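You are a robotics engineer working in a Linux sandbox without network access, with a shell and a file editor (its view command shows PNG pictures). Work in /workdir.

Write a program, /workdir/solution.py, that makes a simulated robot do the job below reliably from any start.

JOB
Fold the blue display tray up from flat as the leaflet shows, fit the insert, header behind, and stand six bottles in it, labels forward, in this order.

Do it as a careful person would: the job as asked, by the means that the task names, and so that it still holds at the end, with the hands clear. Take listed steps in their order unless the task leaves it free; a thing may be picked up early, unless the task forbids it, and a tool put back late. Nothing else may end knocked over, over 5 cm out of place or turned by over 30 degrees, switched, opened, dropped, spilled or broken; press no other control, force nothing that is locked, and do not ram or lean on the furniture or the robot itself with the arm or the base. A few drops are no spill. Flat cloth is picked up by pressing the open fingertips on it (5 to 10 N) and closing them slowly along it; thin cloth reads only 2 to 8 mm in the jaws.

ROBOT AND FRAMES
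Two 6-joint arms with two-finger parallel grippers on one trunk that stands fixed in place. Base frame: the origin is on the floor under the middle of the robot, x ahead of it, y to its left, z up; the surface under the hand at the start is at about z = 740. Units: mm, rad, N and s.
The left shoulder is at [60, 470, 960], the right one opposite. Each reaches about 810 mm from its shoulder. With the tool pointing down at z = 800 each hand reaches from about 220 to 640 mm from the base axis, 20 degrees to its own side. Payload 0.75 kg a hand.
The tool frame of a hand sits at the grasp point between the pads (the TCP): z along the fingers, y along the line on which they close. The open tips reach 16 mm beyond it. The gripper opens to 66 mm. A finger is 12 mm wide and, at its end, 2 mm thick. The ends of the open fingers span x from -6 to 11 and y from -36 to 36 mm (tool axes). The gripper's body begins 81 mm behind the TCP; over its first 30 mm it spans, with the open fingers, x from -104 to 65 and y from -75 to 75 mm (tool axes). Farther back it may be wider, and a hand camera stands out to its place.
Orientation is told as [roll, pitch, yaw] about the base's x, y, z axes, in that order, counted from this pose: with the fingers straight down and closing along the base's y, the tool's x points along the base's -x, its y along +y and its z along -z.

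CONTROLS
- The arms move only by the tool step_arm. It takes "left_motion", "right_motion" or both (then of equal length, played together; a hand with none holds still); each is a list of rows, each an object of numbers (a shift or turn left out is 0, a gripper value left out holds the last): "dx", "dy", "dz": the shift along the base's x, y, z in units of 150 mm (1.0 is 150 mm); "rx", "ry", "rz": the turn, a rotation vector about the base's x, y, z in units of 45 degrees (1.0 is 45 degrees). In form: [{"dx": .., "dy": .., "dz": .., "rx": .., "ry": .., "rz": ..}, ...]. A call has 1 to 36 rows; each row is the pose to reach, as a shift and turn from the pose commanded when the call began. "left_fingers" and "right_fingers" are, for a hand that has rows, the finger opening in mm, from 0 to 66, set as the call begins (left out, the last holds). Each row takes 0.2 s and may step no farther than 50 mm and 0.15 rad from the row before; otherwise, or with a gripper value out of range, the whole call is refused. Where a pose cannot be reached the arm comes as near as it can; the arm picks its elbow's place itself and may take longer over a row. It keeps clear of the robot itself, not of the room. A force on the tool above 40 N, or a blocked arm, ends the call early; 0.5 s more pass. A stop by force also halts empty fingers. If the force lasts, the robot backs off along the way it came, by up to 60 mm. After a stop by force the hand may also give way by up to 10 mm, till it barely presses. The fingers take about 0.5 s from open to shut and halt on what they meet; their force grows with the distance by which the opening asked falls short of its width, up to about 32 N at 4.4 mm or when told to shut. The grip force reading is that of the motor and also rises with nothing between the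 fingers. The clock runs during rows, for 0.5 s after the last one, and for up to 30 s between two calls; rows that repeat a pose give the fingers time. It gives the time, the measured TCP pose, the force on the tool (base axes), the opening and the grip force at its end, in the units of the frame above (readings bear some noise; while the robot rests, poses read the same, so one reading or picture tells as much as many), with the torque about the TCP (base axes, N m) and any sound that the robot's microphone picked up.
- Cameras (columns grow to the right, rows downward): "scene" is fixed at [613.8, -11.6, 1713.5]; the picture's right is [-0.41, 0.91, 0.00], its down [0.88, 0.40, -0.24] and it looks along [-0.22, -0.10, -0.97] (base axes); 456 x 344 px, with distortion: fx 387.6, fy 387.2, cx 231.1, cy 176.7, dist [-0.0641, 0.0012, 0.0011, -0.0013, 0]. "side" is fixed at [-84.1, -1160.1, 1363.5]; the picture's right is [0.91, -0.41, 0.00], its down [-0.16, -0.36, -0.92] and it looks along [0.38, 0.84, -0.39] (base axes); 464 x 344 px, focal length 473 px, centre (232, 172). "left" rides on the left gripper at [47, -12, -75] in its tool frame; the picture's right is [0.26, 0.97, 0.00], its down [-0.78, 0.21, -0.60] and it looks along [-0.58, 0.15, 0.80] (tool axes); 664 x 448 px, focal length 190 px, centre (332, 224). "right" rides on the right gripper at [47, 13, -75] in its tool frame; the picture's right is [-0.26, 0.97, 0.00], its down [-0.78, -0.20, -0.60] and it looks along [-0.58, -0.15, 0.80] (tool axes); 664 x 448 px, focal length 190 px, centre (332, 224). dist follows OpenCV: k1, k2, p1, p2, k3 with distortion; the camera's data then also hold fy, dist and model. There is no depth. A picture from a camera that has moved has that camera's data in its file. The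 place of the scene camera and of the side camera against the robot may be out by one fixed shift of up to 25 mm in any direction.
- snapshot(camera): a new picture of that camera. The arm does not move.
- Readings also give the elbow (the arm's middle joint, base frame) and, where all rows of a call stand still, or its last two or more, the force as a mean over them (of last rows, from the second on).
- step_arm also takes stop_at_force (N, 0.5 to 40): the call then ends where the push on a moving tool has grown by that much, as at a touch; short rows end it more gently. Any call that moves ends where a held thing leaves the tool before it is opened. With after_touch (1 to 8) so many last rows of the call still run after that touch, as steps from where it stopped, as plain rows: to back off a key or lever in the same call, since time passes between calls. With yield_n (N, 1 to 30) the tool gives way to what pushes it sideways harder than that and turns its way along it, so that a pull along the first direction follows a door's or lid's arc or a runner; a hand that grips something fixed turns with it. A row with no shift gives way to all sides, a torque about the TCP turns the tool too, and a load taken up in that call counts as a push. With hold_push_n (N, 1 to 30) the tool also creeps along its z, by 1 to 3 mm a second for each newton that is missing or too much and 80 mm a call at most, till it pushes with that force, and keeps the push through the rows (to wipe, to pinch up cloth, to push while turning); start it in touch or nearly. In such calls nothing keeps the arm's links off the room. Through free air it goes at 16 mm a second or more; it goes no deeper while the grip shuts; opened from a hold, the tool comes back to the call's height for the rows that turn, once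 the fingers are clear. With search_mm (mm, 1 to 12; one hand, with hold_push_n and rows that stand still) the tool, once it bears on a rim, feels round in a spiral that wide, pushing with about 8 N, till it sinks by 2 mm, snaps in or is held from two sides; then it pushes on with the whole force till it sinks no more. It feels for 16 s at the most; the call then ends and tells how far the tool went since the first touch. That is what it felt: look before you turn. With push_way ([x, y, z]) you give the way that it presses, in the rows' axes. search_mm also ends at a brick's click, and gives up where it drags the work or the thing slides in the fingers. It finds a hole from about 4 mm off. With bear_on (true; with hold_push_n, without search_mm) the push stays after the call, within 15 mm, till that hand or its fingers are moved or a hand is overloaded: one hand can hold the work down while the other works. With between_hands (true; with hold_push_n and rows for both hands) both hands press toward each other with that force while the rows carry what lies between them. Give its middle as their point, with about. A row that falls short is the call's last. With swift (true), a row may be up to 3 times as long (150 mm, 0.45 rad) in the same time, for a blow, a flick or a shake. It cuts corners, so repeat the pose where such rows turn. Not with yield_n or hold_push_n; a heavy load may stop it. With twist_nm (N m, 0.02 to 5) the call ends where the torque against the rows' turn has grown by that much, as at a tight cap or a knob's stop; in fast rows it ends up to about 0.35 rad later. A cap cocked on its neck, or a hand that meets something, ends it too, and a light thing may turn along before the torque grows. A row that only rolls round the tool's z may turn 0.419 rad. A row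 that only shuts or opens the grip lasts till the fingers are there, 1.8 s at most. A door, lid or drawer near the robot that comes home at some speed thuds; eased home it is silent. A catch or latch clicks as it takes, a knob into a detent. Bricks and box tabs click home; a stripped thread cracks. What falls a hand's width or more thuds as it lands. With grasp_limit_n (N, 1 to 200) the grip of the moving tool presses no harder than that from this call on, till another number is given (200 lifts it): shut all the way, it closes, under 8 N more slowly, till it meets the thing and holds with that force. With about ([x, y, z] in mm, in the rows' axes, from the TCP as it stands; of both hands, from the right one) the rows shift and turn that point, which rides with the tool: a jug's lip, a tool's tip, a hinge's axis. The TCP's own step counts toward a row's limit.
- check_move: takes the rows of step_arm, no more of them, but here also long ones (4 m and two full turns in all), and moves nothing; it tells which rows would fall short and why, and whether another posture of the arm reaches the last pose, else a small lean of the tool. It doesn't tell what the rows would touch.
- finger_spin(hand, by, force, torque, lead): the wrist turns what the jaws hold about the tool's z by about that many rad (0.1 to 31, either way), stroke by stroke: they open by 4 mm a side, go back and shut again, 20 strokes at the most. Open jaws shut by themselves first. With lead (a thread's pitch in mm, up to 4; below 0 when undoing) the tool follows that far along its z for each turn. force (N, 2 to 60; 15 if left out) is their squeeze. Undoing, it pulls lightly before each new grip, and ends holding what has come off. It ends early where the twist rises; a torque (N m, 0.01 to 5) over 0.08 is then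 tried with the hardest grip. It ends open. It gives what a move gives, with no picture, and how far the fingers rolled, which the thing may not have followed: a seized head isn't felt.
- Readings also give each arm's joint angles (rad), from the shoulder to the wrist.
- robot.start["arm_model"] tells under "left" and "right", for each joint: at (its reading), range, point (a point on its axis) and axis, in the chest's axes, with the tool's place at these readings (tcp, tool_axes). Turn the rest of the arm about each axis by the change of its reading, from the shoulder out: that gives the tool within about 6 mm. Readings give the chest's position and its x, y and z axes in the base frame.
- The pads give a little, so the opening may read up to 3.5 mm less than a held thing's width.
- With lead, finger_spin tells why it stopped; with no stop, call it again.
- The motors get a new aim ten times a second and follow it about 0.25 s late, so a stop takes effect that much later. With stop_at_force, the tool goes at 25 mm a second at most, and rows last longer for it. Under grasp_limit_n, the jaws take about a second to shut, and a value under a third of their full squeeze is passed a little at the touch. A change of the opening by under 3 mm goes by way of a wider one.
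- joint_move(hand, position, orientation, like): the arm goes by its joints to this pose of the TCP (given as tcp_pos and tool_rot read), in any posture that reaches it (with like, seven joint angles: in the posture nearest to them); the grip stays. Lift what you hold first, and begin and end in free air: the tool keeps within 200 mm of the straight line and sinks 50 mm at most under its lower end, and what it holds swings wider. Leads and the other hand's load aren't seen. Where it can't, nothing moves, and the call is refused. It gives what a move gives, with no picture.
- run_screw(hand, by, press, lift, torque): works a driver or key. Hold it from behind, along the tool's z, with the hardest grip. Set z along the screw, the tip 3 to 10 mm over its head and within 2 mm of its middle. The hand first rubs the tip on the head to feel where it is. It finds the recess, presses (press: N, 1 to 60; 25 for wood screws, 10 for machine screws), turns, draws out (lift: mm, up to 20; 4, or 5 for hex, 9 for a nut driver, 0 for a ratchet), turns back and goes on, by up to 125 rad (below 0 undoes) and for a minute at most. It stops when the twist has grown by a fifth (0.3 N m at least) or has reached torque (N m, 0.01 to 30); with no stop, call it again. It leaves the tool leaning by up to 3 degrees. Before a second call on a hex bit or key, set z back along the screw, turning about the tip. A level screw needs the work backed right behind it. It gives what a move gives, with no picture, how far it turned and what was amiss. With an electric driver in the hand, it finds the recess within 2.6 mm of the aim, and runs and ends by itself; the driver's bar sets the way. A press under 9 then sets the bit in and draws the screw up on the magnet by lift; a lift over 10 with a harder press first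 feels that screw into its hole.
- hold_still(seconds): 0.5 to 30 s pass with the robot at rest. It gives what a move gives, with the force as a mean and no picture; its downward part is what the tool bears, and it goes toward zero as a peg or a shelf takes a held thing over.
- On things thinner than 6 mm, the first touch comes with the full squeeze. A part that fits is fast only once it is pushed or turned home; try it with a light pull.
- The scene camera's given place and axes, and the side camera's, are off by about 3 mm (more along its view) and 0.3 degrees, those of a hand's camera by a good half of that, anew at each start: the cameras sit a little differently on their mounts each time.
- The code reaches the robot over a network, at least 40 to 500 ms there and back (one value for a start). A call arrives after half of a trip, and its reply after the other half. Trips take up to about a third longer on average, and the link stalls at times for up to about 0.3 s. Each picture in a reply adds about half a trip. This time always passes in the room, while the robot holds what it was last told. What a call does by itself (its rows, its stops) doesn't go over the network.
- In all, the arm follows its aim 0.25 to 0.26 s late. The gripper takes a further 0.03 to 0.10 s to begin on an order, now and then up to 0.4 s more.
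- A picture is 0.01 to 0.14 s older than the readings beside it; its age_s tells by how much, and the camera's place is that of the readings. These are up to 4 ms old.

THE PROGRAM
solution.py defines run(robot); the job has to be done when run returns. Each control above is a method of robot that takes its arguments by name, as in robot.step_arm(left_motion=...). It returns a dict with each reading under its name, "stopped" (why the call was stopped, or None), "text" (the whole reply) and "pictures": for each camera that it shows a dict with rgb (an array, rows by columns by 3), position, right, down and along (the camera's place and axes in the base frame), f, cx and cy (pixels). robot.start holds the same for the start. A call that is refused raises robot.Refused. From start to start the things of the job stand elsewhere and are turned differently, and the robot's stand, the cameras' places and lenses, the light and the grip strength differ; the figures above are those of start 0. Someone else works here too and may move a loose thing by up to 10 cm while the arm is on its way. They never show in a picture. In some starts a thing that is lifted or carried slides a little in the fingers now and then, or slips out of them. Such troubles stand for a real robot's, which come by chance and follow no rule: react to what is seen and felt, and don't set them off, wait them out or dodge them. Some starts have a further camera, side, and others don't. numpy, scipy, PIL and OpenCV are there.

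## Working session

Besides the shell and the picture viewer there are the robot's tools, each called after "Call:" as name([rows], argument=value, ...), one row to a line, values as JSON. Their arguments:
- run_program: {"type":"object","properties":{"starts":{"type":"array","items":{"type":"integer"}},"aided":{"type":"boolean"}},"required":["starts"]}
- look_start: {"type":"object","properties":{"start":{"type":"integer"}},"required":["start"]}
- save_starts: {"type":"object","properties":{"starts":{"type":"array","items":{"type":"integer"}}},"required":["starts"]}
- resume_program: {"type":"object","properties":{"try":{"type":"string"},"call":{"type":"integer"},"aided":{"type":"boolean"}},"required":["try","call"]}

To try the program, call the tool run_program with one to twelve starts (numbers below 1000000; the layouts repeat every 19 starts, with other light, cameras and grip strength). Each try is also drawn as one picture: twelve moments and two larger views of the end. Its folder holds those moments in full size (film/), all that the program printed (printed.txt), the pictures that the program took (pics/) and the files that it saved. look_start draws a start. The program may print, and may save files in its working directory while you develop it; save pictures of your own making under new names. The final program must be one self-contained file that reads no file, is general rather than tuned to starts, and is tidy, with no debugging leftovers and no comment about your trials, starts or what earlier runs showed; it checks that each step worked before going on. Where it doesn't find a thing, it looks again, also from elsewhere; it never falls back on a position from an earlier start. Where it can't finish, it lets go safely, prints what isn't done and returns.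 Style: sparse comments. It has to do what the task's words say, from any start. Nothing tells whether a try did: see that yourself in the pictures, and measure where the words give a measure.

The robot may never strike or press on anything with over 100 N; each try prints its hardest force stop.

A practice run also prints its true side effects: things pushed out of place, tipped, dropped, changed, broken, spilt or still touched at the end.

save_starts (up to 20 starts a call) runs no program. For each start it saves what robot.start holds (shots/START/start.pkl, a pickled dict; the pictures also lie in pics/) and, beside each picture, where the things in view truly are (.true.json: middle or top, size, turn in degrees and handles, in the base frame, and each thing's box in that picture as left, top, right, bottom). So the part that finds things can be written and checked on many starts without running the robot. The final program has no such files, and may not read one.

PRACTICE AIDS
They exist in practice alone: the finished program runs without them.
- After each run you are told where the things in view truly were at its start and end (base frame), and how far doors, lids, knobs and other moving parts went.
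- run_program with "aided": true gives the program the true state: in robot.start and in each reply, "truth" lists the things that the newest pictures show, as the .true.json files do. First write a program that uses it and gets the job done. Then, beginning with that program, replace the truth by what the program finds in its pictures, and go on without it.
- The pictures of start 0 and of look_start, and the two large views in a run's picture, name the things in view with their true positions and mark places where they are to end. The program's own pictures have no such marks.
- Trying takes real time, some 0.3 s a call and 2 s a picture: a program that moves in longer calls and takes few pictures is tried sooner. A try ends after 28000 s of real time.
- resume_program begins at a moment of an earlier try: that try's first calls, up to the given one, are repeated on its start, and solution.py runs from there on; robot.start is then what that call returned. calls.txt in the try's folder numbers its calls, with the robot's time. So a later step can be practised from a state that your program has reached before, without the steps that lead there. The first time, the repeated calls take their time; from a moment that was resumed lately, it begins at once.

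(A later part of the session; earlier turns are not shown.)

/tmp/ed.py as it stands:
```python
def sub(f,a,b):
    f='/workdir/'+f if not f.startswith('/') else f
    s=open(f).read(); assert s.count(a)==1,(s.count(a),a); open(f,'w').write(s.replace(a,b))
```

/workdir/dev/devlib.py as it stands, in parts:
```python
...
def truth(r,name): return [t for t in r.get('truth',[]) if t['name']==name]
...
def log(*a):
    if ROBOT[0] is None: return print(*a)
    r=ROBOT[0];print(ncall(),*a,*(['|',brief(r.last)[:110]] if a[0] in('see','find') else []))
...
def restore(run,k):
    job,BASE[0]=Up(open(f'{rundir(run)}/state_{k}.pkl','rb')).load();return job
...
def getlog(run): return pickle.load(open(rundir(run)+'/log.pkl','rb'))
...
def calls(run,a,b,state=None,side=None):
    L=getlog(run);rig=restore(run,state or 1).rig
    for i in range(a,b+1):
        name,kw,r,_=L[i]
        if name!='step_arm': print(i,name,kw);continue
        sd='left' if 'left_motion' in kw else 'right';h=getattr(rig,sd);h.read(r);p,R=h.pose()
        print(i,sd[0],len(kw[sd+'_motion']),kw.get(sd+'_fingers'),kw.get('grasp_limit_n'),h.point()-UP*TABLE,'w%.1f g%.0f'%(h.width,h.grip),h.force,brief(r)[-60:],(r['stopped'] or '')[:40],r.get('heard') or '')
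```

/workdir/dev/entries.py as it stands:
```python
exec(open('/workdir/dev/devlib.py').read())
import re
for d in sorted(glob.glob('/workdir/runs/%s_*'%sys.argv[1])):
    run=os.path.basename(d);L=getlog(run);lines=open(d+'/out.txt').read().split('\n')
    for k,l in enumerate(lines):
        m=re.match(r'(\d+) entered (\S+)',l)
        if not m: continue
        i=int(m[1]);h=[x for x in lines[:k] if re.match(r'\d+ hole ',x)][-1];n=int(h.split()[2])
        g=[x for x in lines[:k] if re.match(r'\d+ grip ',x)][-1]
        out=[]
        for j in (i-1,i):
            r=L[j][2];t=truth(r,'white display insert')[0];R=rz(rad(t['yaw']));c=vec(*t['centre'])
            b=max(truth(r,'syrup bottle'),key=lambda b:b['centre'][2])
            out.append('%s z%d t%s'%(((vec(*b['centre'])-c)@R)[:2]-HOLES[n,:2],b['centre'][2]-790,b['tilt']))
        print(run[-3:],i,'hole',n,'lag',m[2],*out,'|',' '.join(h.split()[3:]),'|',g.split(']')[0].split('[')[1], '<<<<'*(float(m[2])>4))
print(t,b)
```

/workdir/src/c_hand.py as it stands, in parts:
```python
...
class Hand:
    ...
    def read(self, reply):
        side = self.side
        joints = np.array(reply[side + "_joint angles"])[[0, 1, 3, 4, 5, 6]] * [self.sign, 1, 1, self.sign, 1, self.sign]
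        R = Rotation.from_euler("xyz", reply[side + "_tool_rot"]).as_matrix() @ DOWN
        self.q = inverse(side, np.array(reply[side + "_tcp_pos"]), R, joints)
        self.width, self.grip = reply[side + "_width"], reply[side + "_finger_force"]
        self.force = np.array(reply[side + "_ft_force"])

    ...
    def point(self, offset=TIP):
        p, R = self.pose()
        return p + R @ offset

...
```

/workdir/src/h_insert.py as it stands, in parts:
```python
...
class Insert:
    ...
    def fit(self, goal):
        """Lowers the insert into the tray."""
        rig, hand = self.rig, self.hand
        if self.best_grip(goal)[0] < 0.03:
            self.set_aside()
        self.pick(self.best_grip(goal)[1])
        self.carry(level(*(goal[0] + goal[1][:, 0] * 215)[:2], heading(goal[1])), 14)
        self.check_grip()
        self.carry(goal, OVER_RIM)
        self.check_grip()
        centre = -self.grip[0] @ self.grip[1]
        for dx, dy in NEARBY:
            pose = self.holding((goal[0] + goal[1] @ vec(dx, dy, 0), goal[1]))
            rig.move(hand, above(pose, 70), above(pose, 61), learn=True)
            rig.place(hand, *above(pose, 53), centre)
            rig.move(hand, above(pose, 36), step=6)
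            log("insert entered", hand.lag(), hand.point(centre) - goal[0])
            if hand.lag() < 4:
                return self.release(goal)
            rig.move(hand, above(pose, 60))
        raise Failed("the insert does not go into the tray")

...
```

```bash
cd /workdir; sed -n '/## step 11/,/## step 12/p' runs/062_start236/out.txt | cut -c1-200; python3 - <<'E'
exec(open('/workdir/dev/devlib.py').read())
L=getlog('062_start236');rig=restore('062_start236',11).rig
for i in range(428,456):
    name,kw,r,_=L[i]
    if name!='step_arm': print(i,name,kw);continue
    sd='left' if 'left_motion' in kw else 'right';h=getattr(rig,sd);h.read(r)
    t=truth(r,'white display insert')[0];R=rz(rad(t['yaw']));c=vec(*t['centre'])
    b=max(truth(r,'syrup bottle'),key=lambda b:b['centre'][2])
    print(i,sd[0],len(kw[sd+'_motion']),h.point()-UP*TABLE,'w%.1f'%h.width,h.force,((vec(*b['centre'])-c)@R)[:2]-HOLES[0,:2],b['centre'][2]-790,b['tilt'],t['centre'],t['yaw'])
E
python3 dev/entries.py 062 | cut -c1-110 | awk '{print}' | head -70
```

```text
## step 11 call 418 cpu 29
420 insert 8.4 5.8 (array([347.1,  41.9, 741.6]), -90)
422 hover [1.3 0.5 0. ]
424 hover [0.3 0.  0. ]
428 picked 27.4 32.9
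428 bring low
431 tilt 0.044 0.045 0.012
431 grip 0.044 0.000 [-0.7 -0.1  1.5] [-0.7 -0.1  1.5]
431 hole 0 [-0.1  0.1  0. ] 5.4 -2
436 entered 10.1 [ 1.  -3.3]
441 entered 10.1 [2.5 1.4]
444 entered 9.8 [ 4.7 -1.7]
447 entered 10.2 [-2.7 -1.7]
452 entered -2.8 [ 0.4 -1.3]
453 seated 0.9
456 stands [ 0.7 -2. ] 0.10
## step 12 call 456 cpu 29
428 l 4 [377.9 325.   80.1] w27.4 [ 3.3 -0.3  0.8] [-335.4  132.1] -2.0 0 [347.0, 46.0, 804.0] -89.0
429 l 12 [366.9 191.8  93.8] w27.4 [-3.   2.6 -0.9] [-203.7   -1.2] 12.0 0 [347.0, 46.0, 804.0] -89.0
430 l 12 [368.2  28.3 157.4] w27.4 [-3.3  5.7 -2.6] [-40.7  -0. ] 75.0 0 [347.0, 46.0, 804.0] -89.0
431 snapshot {'camera': 'left'}
432 l 2 [368.7 -12.  147. ] w27.4 [-3.3  7.  -2.1] [-0.6  0.3] 65.0 0 [347.0, 46.0, 804.0] -89.0
433 l 3 [369.6 -12.7 114.9] w27.4 [ 1.  -0.2  0. ] [1.4 1.2] 33.0 1 [347.0, 46.0, 804.0] -89.0
434 l 2 [368.4 -10.3 104. ] w27.4 [-2.   3.  -0.1] [-1.7 -0.7] 22.0 0 [347.0, 46.0, 804.0] -89.0
435 l 2 [369.5 -13.3 109.4] w27.4 [-3.6  6.4 -1.7] [1.4 0.2] 27.0 0 [347.0, 46.0, 804.0] -89.0
436 l 4 [369.2 -15.1 101.8] w27.4 [-3.7  6.3  9. ] [3.4 0.2] 20.0 1 [347.0, 46.0, 805.0] -89.0
437 l 2 [366.5 -11.6 113.2] w27.4 [-0.7 -0.1 -3.7] [-1.  -1.8] 31.0 0 [347.0, 46.0, 804.0] -90.0
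438 l 2 [369.4 -12.8 112.9] w27.4 [ 1.2 -2.7 -0.3] [1.  2.2] 31.0 0 [347.0, 46.0, 804.0] -90.0
439 l 2 [369.1  -7.6 102.9] w27.4 [ 4.3 -7.8 -1.4] [-5.   1.2] 21.0 0 [347.0, 46.0, 804.0] -90.0
440 l 2 [370.   -9.6 109.9] w27.4 [-3.   6.9 -1.4] [-3.   2.2] 28.0 0 [347.0, 46.0, 804.0] -90.0
441 l 5 [370.3 -10.6 101.7] w27.4 [-0.2 -1.6 11.7] [-1.6  0.3] 20.0 0 [348.0, 46.0, 804.0] -89.0
442 l 2 [370.7 -11.2 115.5] w27.4 [-1.1  1.2 -3.7] [-1.6  0.3] 34.0 1 [348.0, 46.0, 804.0] -89.0
443 l 2 [372.2 -12.7 107.4] w27.4 [-2.2  2.7  0. ] [0.4 2.3] 26.0 0 [348.0, 46.0, 804.0] -89.0
444 l 4 [373.  -13.4 101.4] w27.4 [-0.3 -2.  12.7] [1.4 3.2] 20.0 0 [348.0, 46.0, 805.0] -89.0
445 l 2 [368.5 -10.7 110.9] w27.4 [-0.4  0.2 -4.1] [-1.7 -1.7] 29.0 1 [348.0, 46.0, 804.0] -89.0
446 l 2 [366.4 -11.6 107.7] w27.4 [ 1.8 -3.3 -1.6] [-0.7 -3.7] 26.0 1 [348.0, 46.0, 804.0] -89.0
447 l 4 [366.2 -14.  101.9] w27.4 [-1.2  2.9  5.7] [ 1.3 -3.8] 20.0 0 [348.0, 46.0, 804.0] -89.0
448 l 2 [366.8 -16.4 118.2] w27.4 [-0.2  1.1 -2.9] [ 4.3 -3.8] 36.0 1 [348.0, 46.0, 804.0] -89.0
449 l 2 [367.8 -12.7 108.2] w27.4 [ 1.8 -3.3  0.3] [ 0.3 -2.7] 26.0 1 [348.0, 46.0, 804.0] -89.0
450 l 2 [369.6 -16.1 110.5] w27.4 [-4.6  7.6 -1.1] [ 3.3 -0.8] 29.0 0 [348.0, 46.0, 804.0] -89.0
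451 l 2 [369.7 -16.4 110.5] w27.4 [ 2.1 -5.4 -1.7] [4.4 0.2] 29.0 0 [348.0, 46.0, 804.0] -89.0
452 l 5 [369.  -13.6  88.9] w27.4 [ 1.3 -1.3  0. ] [-1.   0.2] 7.0 0 [348.0, 44.0, 804.0] -90.0
453 l 3 [369.4 -13.5  81.6] w27.4 [-0.6 -1.   5.9] [-1.   0.2] 0.0 0 [348.0, 44.0, 804.0] -90.0
454 l 3 [368.9 -12.9  80.6] w38.2 [-1.7  3.2  0.9] [-1.   0.2] 0.0 0 [348.0, 44.0, 804.0] -90.0
455 l 4 [367.4 -12.5 112.2] w38.2 [-0.1  0.3 -2.7] [-1.   0.2] 0.0 0 [348.0, 44.0, 804.0] -90.0
211 561 hole 0 lag 0.2 [ 0.  -2.8] z28 t0 [ 1.  -1.8] z11 t0 | [-0.3 0.8 0. ] 4.6 -1 | -0.7  0.4  5.5 
211 580 hole 3 lag -0.2 [ 0.  -1.7] z25 t1 [ 0.  -0.7] z9 t1 | [-0.3 -0.3 -0. ] 3.6 -5 | -1.6  0.1  1.7 
211 599 hole 1 lag -1.7 [ 1.  -2.8] z26 t1 [ 0.  -0.8] z8 t1 | [-0.8 0.6 -0. ] 2.9 -2 | -0.7  0.4  3.7 
211 620 hole 4 lag -0.9 [-0.   1.3] z24 t2 [ 1.  -0.7] z8 t2 | [ 0.4 -0.8 -0. ] 1.8 16 | -7.8  1.  16.  
211 646 hole 2 lag 1.0 [ 0.  -2.8] z28 t1 [ 1.  -1.8] z12 t1 | [-0.9 0.9 -0. ] 1.4 -3 | -0.7  0.3  3.  
211 666 hole 5 lag 1.1 [ 0.  -0.7] z26 t1 [-0.5 -1.7] z11 t1 | [ 0.2 -0.2 -0. ] 1.0 -2 |  0.  -0.1  3.3 
218 523 hole 0 lag -0.4 [0.  0.2] z27 t1 [ 1.  -1.8] z10 t1 | [-0. -0. 0.] 5.2 -2 | 0.8 0.2 1.6 
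218 542 hole 3 lag -1.0 [1.  0.3] z27 t1 [-1.  -1.7] z9 t1 | [-0. 0.3 0. ] 3.6 -2 | 0.8 0.2 2.4 
218 561 hole 1 lag 0.7 [0.  0.2] z25 t0 [1.  0.2] z10 t0 | [-0.4 0.1 0. ] 3.2 -1 | 1.7 0.1 0.7 
218 580 hole 4 lag 0.5 [ 1.  -0.7] z24 t1 [-1.   0.3] z9 t0 | [ 0.3 0.3 -0. ] 1.9 -1 |  0.4 -0.3  0.4 
218 599 hole 2 lag -0.8 [-1.  -0.8] z27 t0 [ 0.  -0.8] z10 t0 | [ 0.1 -0.2 -0. ] 1.7 -1 | 0.1 0.3 2.8 
218 620 hole 5 lag -0.4 [ 0.  -0.7] z26 t0 [1.  0.3] z9 t0 | [ 0.2 -0.2 -0. ] 1.0 -2 |  0.4 -0.   2.8 
226 500 hole 0 lag -2.7 [ 0.3 -1.7] z26 t1 [-0.7 -0.7] z7 t1 | [0. 0.2 0. ] 5.3 -1 | -0.1  0.2  2.7 
226 527 hole 3 lag -1.2 [-0.5 -0.6] z23 t0 [-0.5 -0.6] z8 t1 | [ 0.5 -0.4 0. ] 3.2 1 | 0.3 0.2 2.7 
226 548 hole 1 lag 2.7 [-0.3 -0.8] z25 t0 [ 1.3 -0.8] z12 t0 | [-0.1 -0.8 0. ] 3.4 -2 | -1.7 -0.   1.7 
226 575 hole 4 lag 4.0 [-0.6 -3.7] z31 t6 [ 3.4 -3.8] z20 t5 | [ 1. -0.7 -0. ] 1.7 -16 |  2.6  2.6 20.1 
226 598 hole 2 lag 0.3 [ 0.3 -1.9] z27 t0 [ 0.3 -1.9] z11 t1 | [-0.5 0.6 -0. ] 1.6 -2 | 0.1 0.3 5.1 
226 617 hole 5 lag -1.6 [ 0.5 -0.8] z25 t0 [ 1.5 -1.8] z9 t0 | [-0.1 -0.1 -0. ] 1.0 -3 | 0.9 0.1 4.  
230 464 hole 0 lag 0.3 [ 0.3 -1.7] z26 t0 [-0.6  0.3] z10 t0 | [0. 0.1 0. ] 5.3 -1 | -0.2  0.1  1.7 
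230 483 hole 3 lag -0.1 [-0.5 -0.6] z25 t0 [-0.5 -0.6] z8 t0 | [ 0.6 -0.4 0. ] 3.8 -1 | -0.3 -0.3  0.4 
230 502 hole 1 lag 0.7 [ 0.3 -1.8] z24 t0 [-0.7  0.2] z10 t0 | [-0.6 0.4 0. ] 3.4 -1 | -2.   0.   1.2 
230 523 hole 4 lag 3.2 [-0.5 -0.7] z23 t1 [0.5 0.3] z12 t0 | [-0.1 -0.5 0. ] 1.8 -2 | -1.3 -0.2  2.2 
230 542 hole 2 lag -0.1 [-0.7 -0.8] z25 t1 [-0.7 -0.8] z9 t0 | [ 0.2 0.4 -0. ] 1.6 -3 | -1.3  0.   2.  
230 565 hole 5 lag 0.7 [-1.5 -1.7] z25 t2 [0.5 0.2] z10 t2 | [ 0.2 -0.5 -0. ] 1.0 -4 | -1.1  0.1  7.5 
231 463 hole 0 lag 0.6 [ 0.7 -0.8] z28 t0 [ 0.7 -1.8] z11 t0 | [-0.3 0.3 0. ] 4.9 -7 | -0.8  0.2  4.1 
231 490 hole 3 lag 0.2 [0.5 1.2] z26 t0 [ 0.  -1.7] z10 t1 | [ 0.4 0.3 -0. ] 3.7 0 | -0.8 -0.   2.3 
231 534 hole 1 lag 0.8 [ 0.  -0.8] z26 t0 [ 0.  -0.8] z10 t0 | [0.3 0.5 0. ] 3.1 -1 | -1.4  0.1  1.7 
231 558 hole 4 lag -0.2 [-0.  -0.7] z24 t0 [-0.   0.3] z8 t0 | [ 0.2 -1. -0. ] 1.8 -2 | -0.3 -0.3  0.7 
231 577 hole 2 lag 0.4 [ 1.  -0.8] z27 t1 [1.  0.2] z11 t1 | [ 0.1 0. -0. ] 1.6 -3 | -1.1  0.3  2.5 
231 598 hole 5 lag 0.6 [1.  2.3] z25 t0 [ 0.5 -0.6] z10 t1 | [ 0.5 0.1 -0. ] 0.9 -0 | -0.7 -0.2  0.6 
232 458 hole 0 lag -1.0 [ 0.7 -0.7] z28 t0 [ 0.7 -1.7] z10 t0 | [-0.3 -0.8 0. ] 5.2 0 | -0.5  0.3  3.6 
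232 477 hole 3 lag 0.4 [0.1 0.4] z27 t0 [ 0.  -0.6] z11 t0 | [ 0.3 -0.4 0. ] 3.6 -1 | -0.1  0.2  2.7 
232 496 hole 1 lag 0.5 [-0.3  0.2] z25 t1 [-0.3 -0.8] z10 t1 | [0.4 0.5 0. ] 3.3 -2 | -0.3  0.2  0.8 
232 515 hole 4 lag 0.4 [-0.  -0.7] z25 t0 [1.  0.2] z10 t0 | [-0. -0.9 0. ] 1.8 1 | 0.1 0.  2.1 
232 535 hole 2 lag 0.8 [-0.3  0.1] z24 t0 [ 0.6 -0.9] z10 t0 | [0.3 0.7 0. ] 1.7 -1 | -0.3  0.   1.  
232 558 hole 5 lag -0.3 [ 0.9 -0.9] z26 t0 [1.  0.1] z10 t1 | [ 0. -0.6 -0. ] 0.9 -2 | -1.6  0.1  1.1 
233 473 hole 0 lag -0.2 [ 0.7 -0.8] z28 t0 [-1.3 -1.9] z10 t0 | [-0.3 0.9 0. ] 5.2 -3 | 0.3 0.2 2.2 
233 494 hole 3 lag -0.9 [ 0.5 -0.8] z26 t0 [ 0.5 -0.8] z9 t0 | [0.3 0.1 0. ] 3.6 -0 | 0.2 0.3 1.8 
233 515 hole 1 lag -1.1 [-1.4  1.2] z25 t0 [-0.3  0.2] z8 t0 | [-0.3 -0.8 0. ] 3.2 0 | -0.   0.3  1.6 
233 541 hole 4 lag 1.9 [-0.5  1.3] z26 t1 [-0.   0.3] z11 t1 | [ 0.6 -0.5 0. ] 1.8 -4 | -0.9  0.2  1.6 
233 560 hole 2 lag -2.3 [0.3 0.3] z26 t1 [-0.7 -1.7] z7 t1 | [ 1.4 0.3 -0. ] 1.7 -1 | -0.8  0.3  2.8 
233 583 hole 5 lag -0.0 [-0.1  0.4] z26 t0 [-0.5  0.3] z10 t0 | [ 0.5 0.3 -0. ] 1.0 2 | -1.5  0.   3.6 
235 446 hole 0 lag -0.2 [-0.7 -0.7] z27 t0 [ 0.3 -0.7] z10 t0 | [-0.5 1.2 0. ] 5.3 0 | 0.3 0.3 4.4 
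235 465 hole 3 lag 2.0 [0.5 0.3] z26 t0 [-0.5  0.4] z12 t1 | [ 0.9 -0.5 0. ] 3.5 0 |  0.2 -0.1  0.4 
235 492 hole 1 lag -1.7 [ 0.3 -0.8] z26 t0 [-0.7 -0.8] z8 t0 | [-0.3 -0.5 0. ] 3.3 -3 | -0.8  0.2  3.  
235 514 hole 4 lag -0.1 [-1.5  0.3] z26 t1 [ 1.5 -1.7] z10 t1 | [ 0.2 -0.2 -0. ] 1.9 3 | -1.4  0.2  5.2 
235 533 hole 2 lag -1.5 [ 0.3 -0.9] z27 t0 [ 0.3 -1.9] z10 t0 | [-0.3 -0.1 -0. ] 1.5 -2 | 0.4 0.3 3.3 
235 558 hole 5 lag -0.2 [ 2.5 -0.8] z27 t0 [ 1.5 -0.8] z10 t0 | [ 0.1 -0.2 -0. ] 0.9 -0 | -0.3 -0.1  6.8 
236 436 hole 0 lag 10.1 [1.4 0.2] z27 t0 [3.4 0.2] z20 t1 | [-0.1 0.1 0. ] 5.4 -2 | -0.7 -0.1  1.5 <<<<
236 441 hole 0 lag 10.1 [-3.   2.2] z28 t0 [-1.6  0.3] z20 t0 | [-0.1 0.1 0. ] 5.4 -2 | -0.7 -0.1  1.5 <<<<
236 444 hole 0 lag 9.8 [0.4 2.3] z26 t0 [1.4 3.2] z20 t0 | [-0.1 0.1 0. ] 5.4 -2 | -0.7 -0.1  1.5 <<<<
236 447 hole 0 lag 10.2 [-0.7 -3.7] z26 t1 [ 1.3 -3.8] z20 t0 | [-0.1 0.1 0. ] 5.4 -2 | -0.7 -0.1  1.5 <<<<
236 452 hole 0 lag -2.8 [4.4 0.2] z29 t0 [-1.   0.2] z7 t0 | [-0.1 0.1 0. ] 5.4 -2 | -0.7 -0.1  1.5 
236 471 hole 3 lag -0.6 [ 0.  -0.7] z26 t1 [ 0.5 -0.7] z9 t0 | [ 0.7 -1.8 0. ] 3.6 1 | -1.3  0.1  1.3 
236 497 hole 1 lag -0.7 [0.4 1.2] z26 t1 [ 0.3 -0.8] z9 t0 | [-0.1 -0.7 0. ] 3.2 -2 | 0.3 0.2 1.7 
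236 516 hole 4 lag -0.8 [-0.5  1.3] z25 t1 [1.5 0.3] z8 t1 | [ 0.8 0.7 -0. ] 1.8 -4 | -0.6  0.   0.1 
236 535 hole 2 lag -0.7 [ 0.3 -0.9] z25 t0 [0.3 0.1] z9 t0 | [-0.2 -0.6 -0. ] 1.6 -1 | -0.2 -0.2  0.9 
236 555 hole 5 lag -0.1 [ 0.5 -1.8] z27 t1 [-0.5 -0.8] z11 t0 | [ 0.4 0.3 -0. ] 1.0 1 | 1.4 0.3 3.5 
237 472 hole 0 lag 1.6 [0.  0.2] z26 t0 [1.  0.2] z12 t0 | [0. 0.3 0. ] 5.2 -1 | -0.1  0.1  3.  
237 491 hole 3 lag 0.3 [0.  0.3] z24 t1 [0.  0.3] z9 t1 | [ 0. -0.4 -0. ] 3.7 -2 | -0.5  0.2  0.7 
237 510 hole 1 lag 0.3 [ 0.  -0.8] z25 t0 [ 0.  -0.8] z10 t0 | [ 0.3 -0.5 0. ] 3.2 -2 | -0.9  0.1  1.9 
237 529 hole 4 lag 0.2 [-0.  -0.7] z25 t0 [-0.   0.3] z10 t0 | [ 0. -0.1 -0. ] 1.8 -3 | -1.8  0.   0.7 
237 548 hole 2 lag 1.0 [ 1.  -0.8] z24 t0 [ 0.  -1.8] z10 t0 | [ 0. 0.1 -0. ] 1.6 0 | -0.2 -0.1 -0.1 
237 569 hole 5 lag 0.4 [ 1.  -0.7] z25 t1 [ 1.  -1.7] z10 t1 | [ 0.1 0. -0. ] 1.0 -3 | -1.6  0.2  1.6 
{'name': 'white display insert', 'centre': [343.0, 33.0, 804.0], 'size': [166.0, 111.0, 125.0], 'yaw': -90.0, 
```

```bash
cd /workdir; ls runs/*/log.pkl | cut -d/ -f2 | cut -c1-3 | uniq -c | tail -12; cat > dev/entrystats.py <<'E'
exec(open('/workdir/dev/devlib.py').read())
import re
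I=[];B=[]
for d in sorted(glob.glob('/workdir/runs/0[56]*_*')):
    if not os.path.exists(d+'/log.pkl') or not os.path.exists(d+'/out.txt'): continue
    txt=open(d+'/out.txt').read()
    if 'entered' not in txt: continue
    run=os.path.basename(d)
    try: L=getlog(run)
    except Exception: continue
    for l in txt.split('\n'):
        m=re.match(r'(\d+) (insert )?entered (\S+)',l)
        if not m: continue
        r=L[int(m[1])][2]
        if not r.get('truth'): continue
        if m[2]:
            s=truth(r,'white display insert')[0];t=truth(r,'blue display tray')[0]
            I.append((round(float(m[3]),1),r['right_ft_force'][2],s['centre'][2]-804,s['tilt'],t['tilt'],run,m[1]))
        else:
            b=max(truth(r,'syrup bottle'),key=lambda b:b['centre'][2])
            B.append((float(m[3]),r['left_ft_force'][2],b['centre'][2]-790,b['tilt'],run,m[1]))
print(len(I));[print(i) for i in sorted(I)]
free=[b for b in B if b[2]<17];print(len(B),len(free),'free lag',np.percentile([b[0] for b in free],[0,5,50,95,100]),'force',np.percentile([b[1] for b in free],[0,5,50,90,95,99,100]))
[print(b) for b in sorted(B) if b[2]>=17 or b[0]>3 or b[1]>3]
E
python3 dev/entrystats.py
```

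```text
      1 044
      1 045
      1 046
      2 049
      1 050
      1 051
      1 052
      4 053
      1 058
      1 059
      6 061
     10 062
22
(-4.0, -0.9, 32.0, 0, 0, '062_start230', '432')
(-2.1, 0.3, 33.0, 1, 0, '062_start232', '425')
(-0.5, 1.4, 35.0, 1, 0, '062_start236', '411')
(-0.2, 0.4, 35.0, 0, 0, '062_start211', '529')
(-0.0, 1.3, 36.0, 0, 0, '061_start226', '467')
(0.2, 0.9, 35.0, 0, 0, '062_start233', '448')
(0.2, 1.3, 34.0, 0, 0, '061_start220', '425')
(0.5, 0.5, 35.0, 0, 0, '061_start218', '510')
(0.7, 1.6, 34.0, 0, 0, '062_start237', '448')
(1.3, 0.7, 36.0, 0, 0, '062_start226', '474')
(1.4, 0.4, 36.0, 1, 0, '061_start214', '554')
(2.2, 1.6, 36.0, 1, 0, '062_start218', '499')
(3.0, 0.6, 38.0, 0, 0, '062_start231', '433')
(3.1, 0.0, 38.0, 1, 0, '061_start210', '472')
(3.2, 1.0, 38.0, 0, 0, '062_start235', '420')
(3.8, -0.2, 40.0, 0, 0, '061_start211', '468')
(4.4, 0.7, 40.0, 0, 0, '062_start211', '477')
(4.4, 1.2, 39.0, 1, 0, '062_start226', '468')
(7.0, 4.5, 43.0, 2, 7, '062_start211', '481')
(7.3, 5.8, 40.0, 4, 15, '062_start211', '487')
(8.6, 2.9, 46.0, 2, 0, '062_start211', '496')
(10.3, 9.4, 47.0, 1, 1, '062_start211', '491')
96 89 free lag [-2.8 -1.7  0.2  2.   3.2] force [-1.3 -0.5  0.2  0.9  1.2  1.5  1.5]
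(3.2, 0.2, 12.0, 0, '062_start230', '523')
(4.0, 0.0, 20.0, 5, '062_start226', '575')
(8.2, 1.5, 19.0, 0, '061_start214', '584')
(9.7, 12.9, 20.0, 1, '061_start210', '504')
(9.8, 12.7, 20.0, 0, '062_start236', '444')
(10.1, 9.0, 20.0, 1, '062_start236', '436')
(10.1, 11.7, 20.0, 0, '062_start236', '441')
(10.2, 5.7, 20.0, 0, '062_start236', '447')
```

```bash
cd /workdir; python3 - <<'E'
exec(open('/workdir/dev/devlib.py').read())
calls('062_start230',116,130,3)
E
grep -h "slid" runs/062_*/out.txt | head -40
```

```text
116 snapshot {'camera': 'right'}
117 r 5 66.0 200 [ 382.3 -670.3  227.7] w66.0 g0 [ 4.6 -2.4  0.6]  @374,-244,741 -88 t0  
118 snapshot {'camera': 'right'}
119 r 21 66.0 200 [ 370.4 -306.5  171.1] w66.0 g0 [-3.1 -0.9  0.2]  @374,-244,741 -88 t0  
120 snapshot {'camera': 'right'}
121 l 11 None None [325.8 301.  171.6] w65.8 g0 [-2.4  2.1  0.1]  @374,-244,741 -88 t0  
122 r 14 0.0 200 [ 374.8 -243.7   73.5] w0.0 g22 [ 1.1 -0.6  1.1]  @374,-244,741 -88 t0  
123 r 4 None None [ 374.5 -244.    10.7] w0.0 g23 [1.5 1.7 1.4]  @374,-244,741 -88 t0  
124 r 1 None None [ 374.5 -244.     4.6] w0.0 g23 [-3.8 -3.   5.8]  @374,-244,741 -88 t0  
125 r 1 None None [ 374.7 -243.9    4.1] w0.0 g23 [-0.1 -1.5 19.3]  @374,-244,741 -88 t0  
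126 r 17 None None [ 377.3 -237.8    4.5] w0.0 g0 [1.5 1.7 0.6]  @377,-239,741 -88 t0 stopped in row 3 (right hand): the force 
127 r 3 14.0 200 [ 380.5 -235.6   13.3] w14.2 g0 [ 2.4  1.9 -2.8]  @377,-239,741 -88 t0  
128 r 3 None None [ 381.6 -235.4   71.9] w14.2 g0 [ 0.2  0.7 -2.9]  @377,-239,741 -88 t0  
129 l 11 66.0 200 [248.7 557.8 220.1] w65.8 g0 [-1.7 -1.2  0. ]  @377,-239,741 -88 t0  
130 r 17 66.0 200 [ 249.5 -559.9  220.6] w65.7 g0 [-0.1  1.5 -2.3]  @377,-239,741 -88 t0  
131 slid [ 4.1 -2.2  1.6] [ 2.  -4.1 11.7]
135 slid [ 4.8 -6.4  2.5] [-1.4 -9.7 20.5]
150 slid [ 0.3 -1.1  2. ] [6.5 1.2 2.9]
164 slid [-0.3  0.6  2.9] [ 5.5 -0.7  8.4]
135 slid [-5.4  5.9  3. ] [5.5 0.5 8.5]
152 slid [ 1.7 -3.3  1.7] [9.  2.2 1.1]
170 slid [ 1.2 -2.2  1.8] [7.8 1.2 2.6]
184 slid [1.9 0.8 2.7] [-1.5  5.3  7.9]
   FAIL at 126 [('square_blank', 2019), ('settled', 1131), ('drag', 1105), ('slide', 1093), ('move', 917)]
139 slid [0.9 1.1 2.3] [4.2 0.8 6.4]
154 slid [ 0.6 -2.8  1.4] [7.2 1.7 3.1]
123 slid [ 2.8 -3.   1. ] [ 7.1  1.  10.6]
138 slid [ 0.5 -3.5  1.3] [7.5 0.5 3. ]
137 slid [-1.7  0.1  1.9] [ 3.5 -2.5 10.5]
152 slid [ 1.  -3.7  2. ] [8.4 1.4 4.3]
135 slid [ 2.  -2.2  1.4] [ 7.8  3.9 10.7]
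152 slid [-1.9 -3.9  0.8] [ 6.6 -0.7  2.8]
166 slid [-1.6  2.7  1.3] [-7.  -4.1 11.7]
112 slid [4.9 5.5 1.4] [7.3 0.  4.9]
126 slid [1.3 4.2 1.4] [-7.9  0.7 16.9]
141 slid [ 2.9 -2.7  1.7] [-0.9 -9.2 18.6]
135 slid [-0.4 -1.   2.1] [ 4.9 -1.   8.3]
151 slid [ 0.8 -3.2  1.1] [ 6.9 -0.1  3.5]
```

```bash
cd /workdir; python3 - <<'E'
import sys;sys.path.insert(0,'/tmp')
from ed import sub
sub('src/h_insert.py','if hand.lag() < 4:','if hand.lag() < 5.7:')
E
./build; python3 dev/unused.py; cp solution.py dev/solution_063.py; grep -n "truth\|open(\|pickle\|print(" solution.py
```

```text
2096 lines
unused def run 2091
longest line 146
2070:                print(f"{name}: {problem}")
2096:    print("Not done: " + ", ".join(name for name, _ in steps) if steps else "Done.")
```

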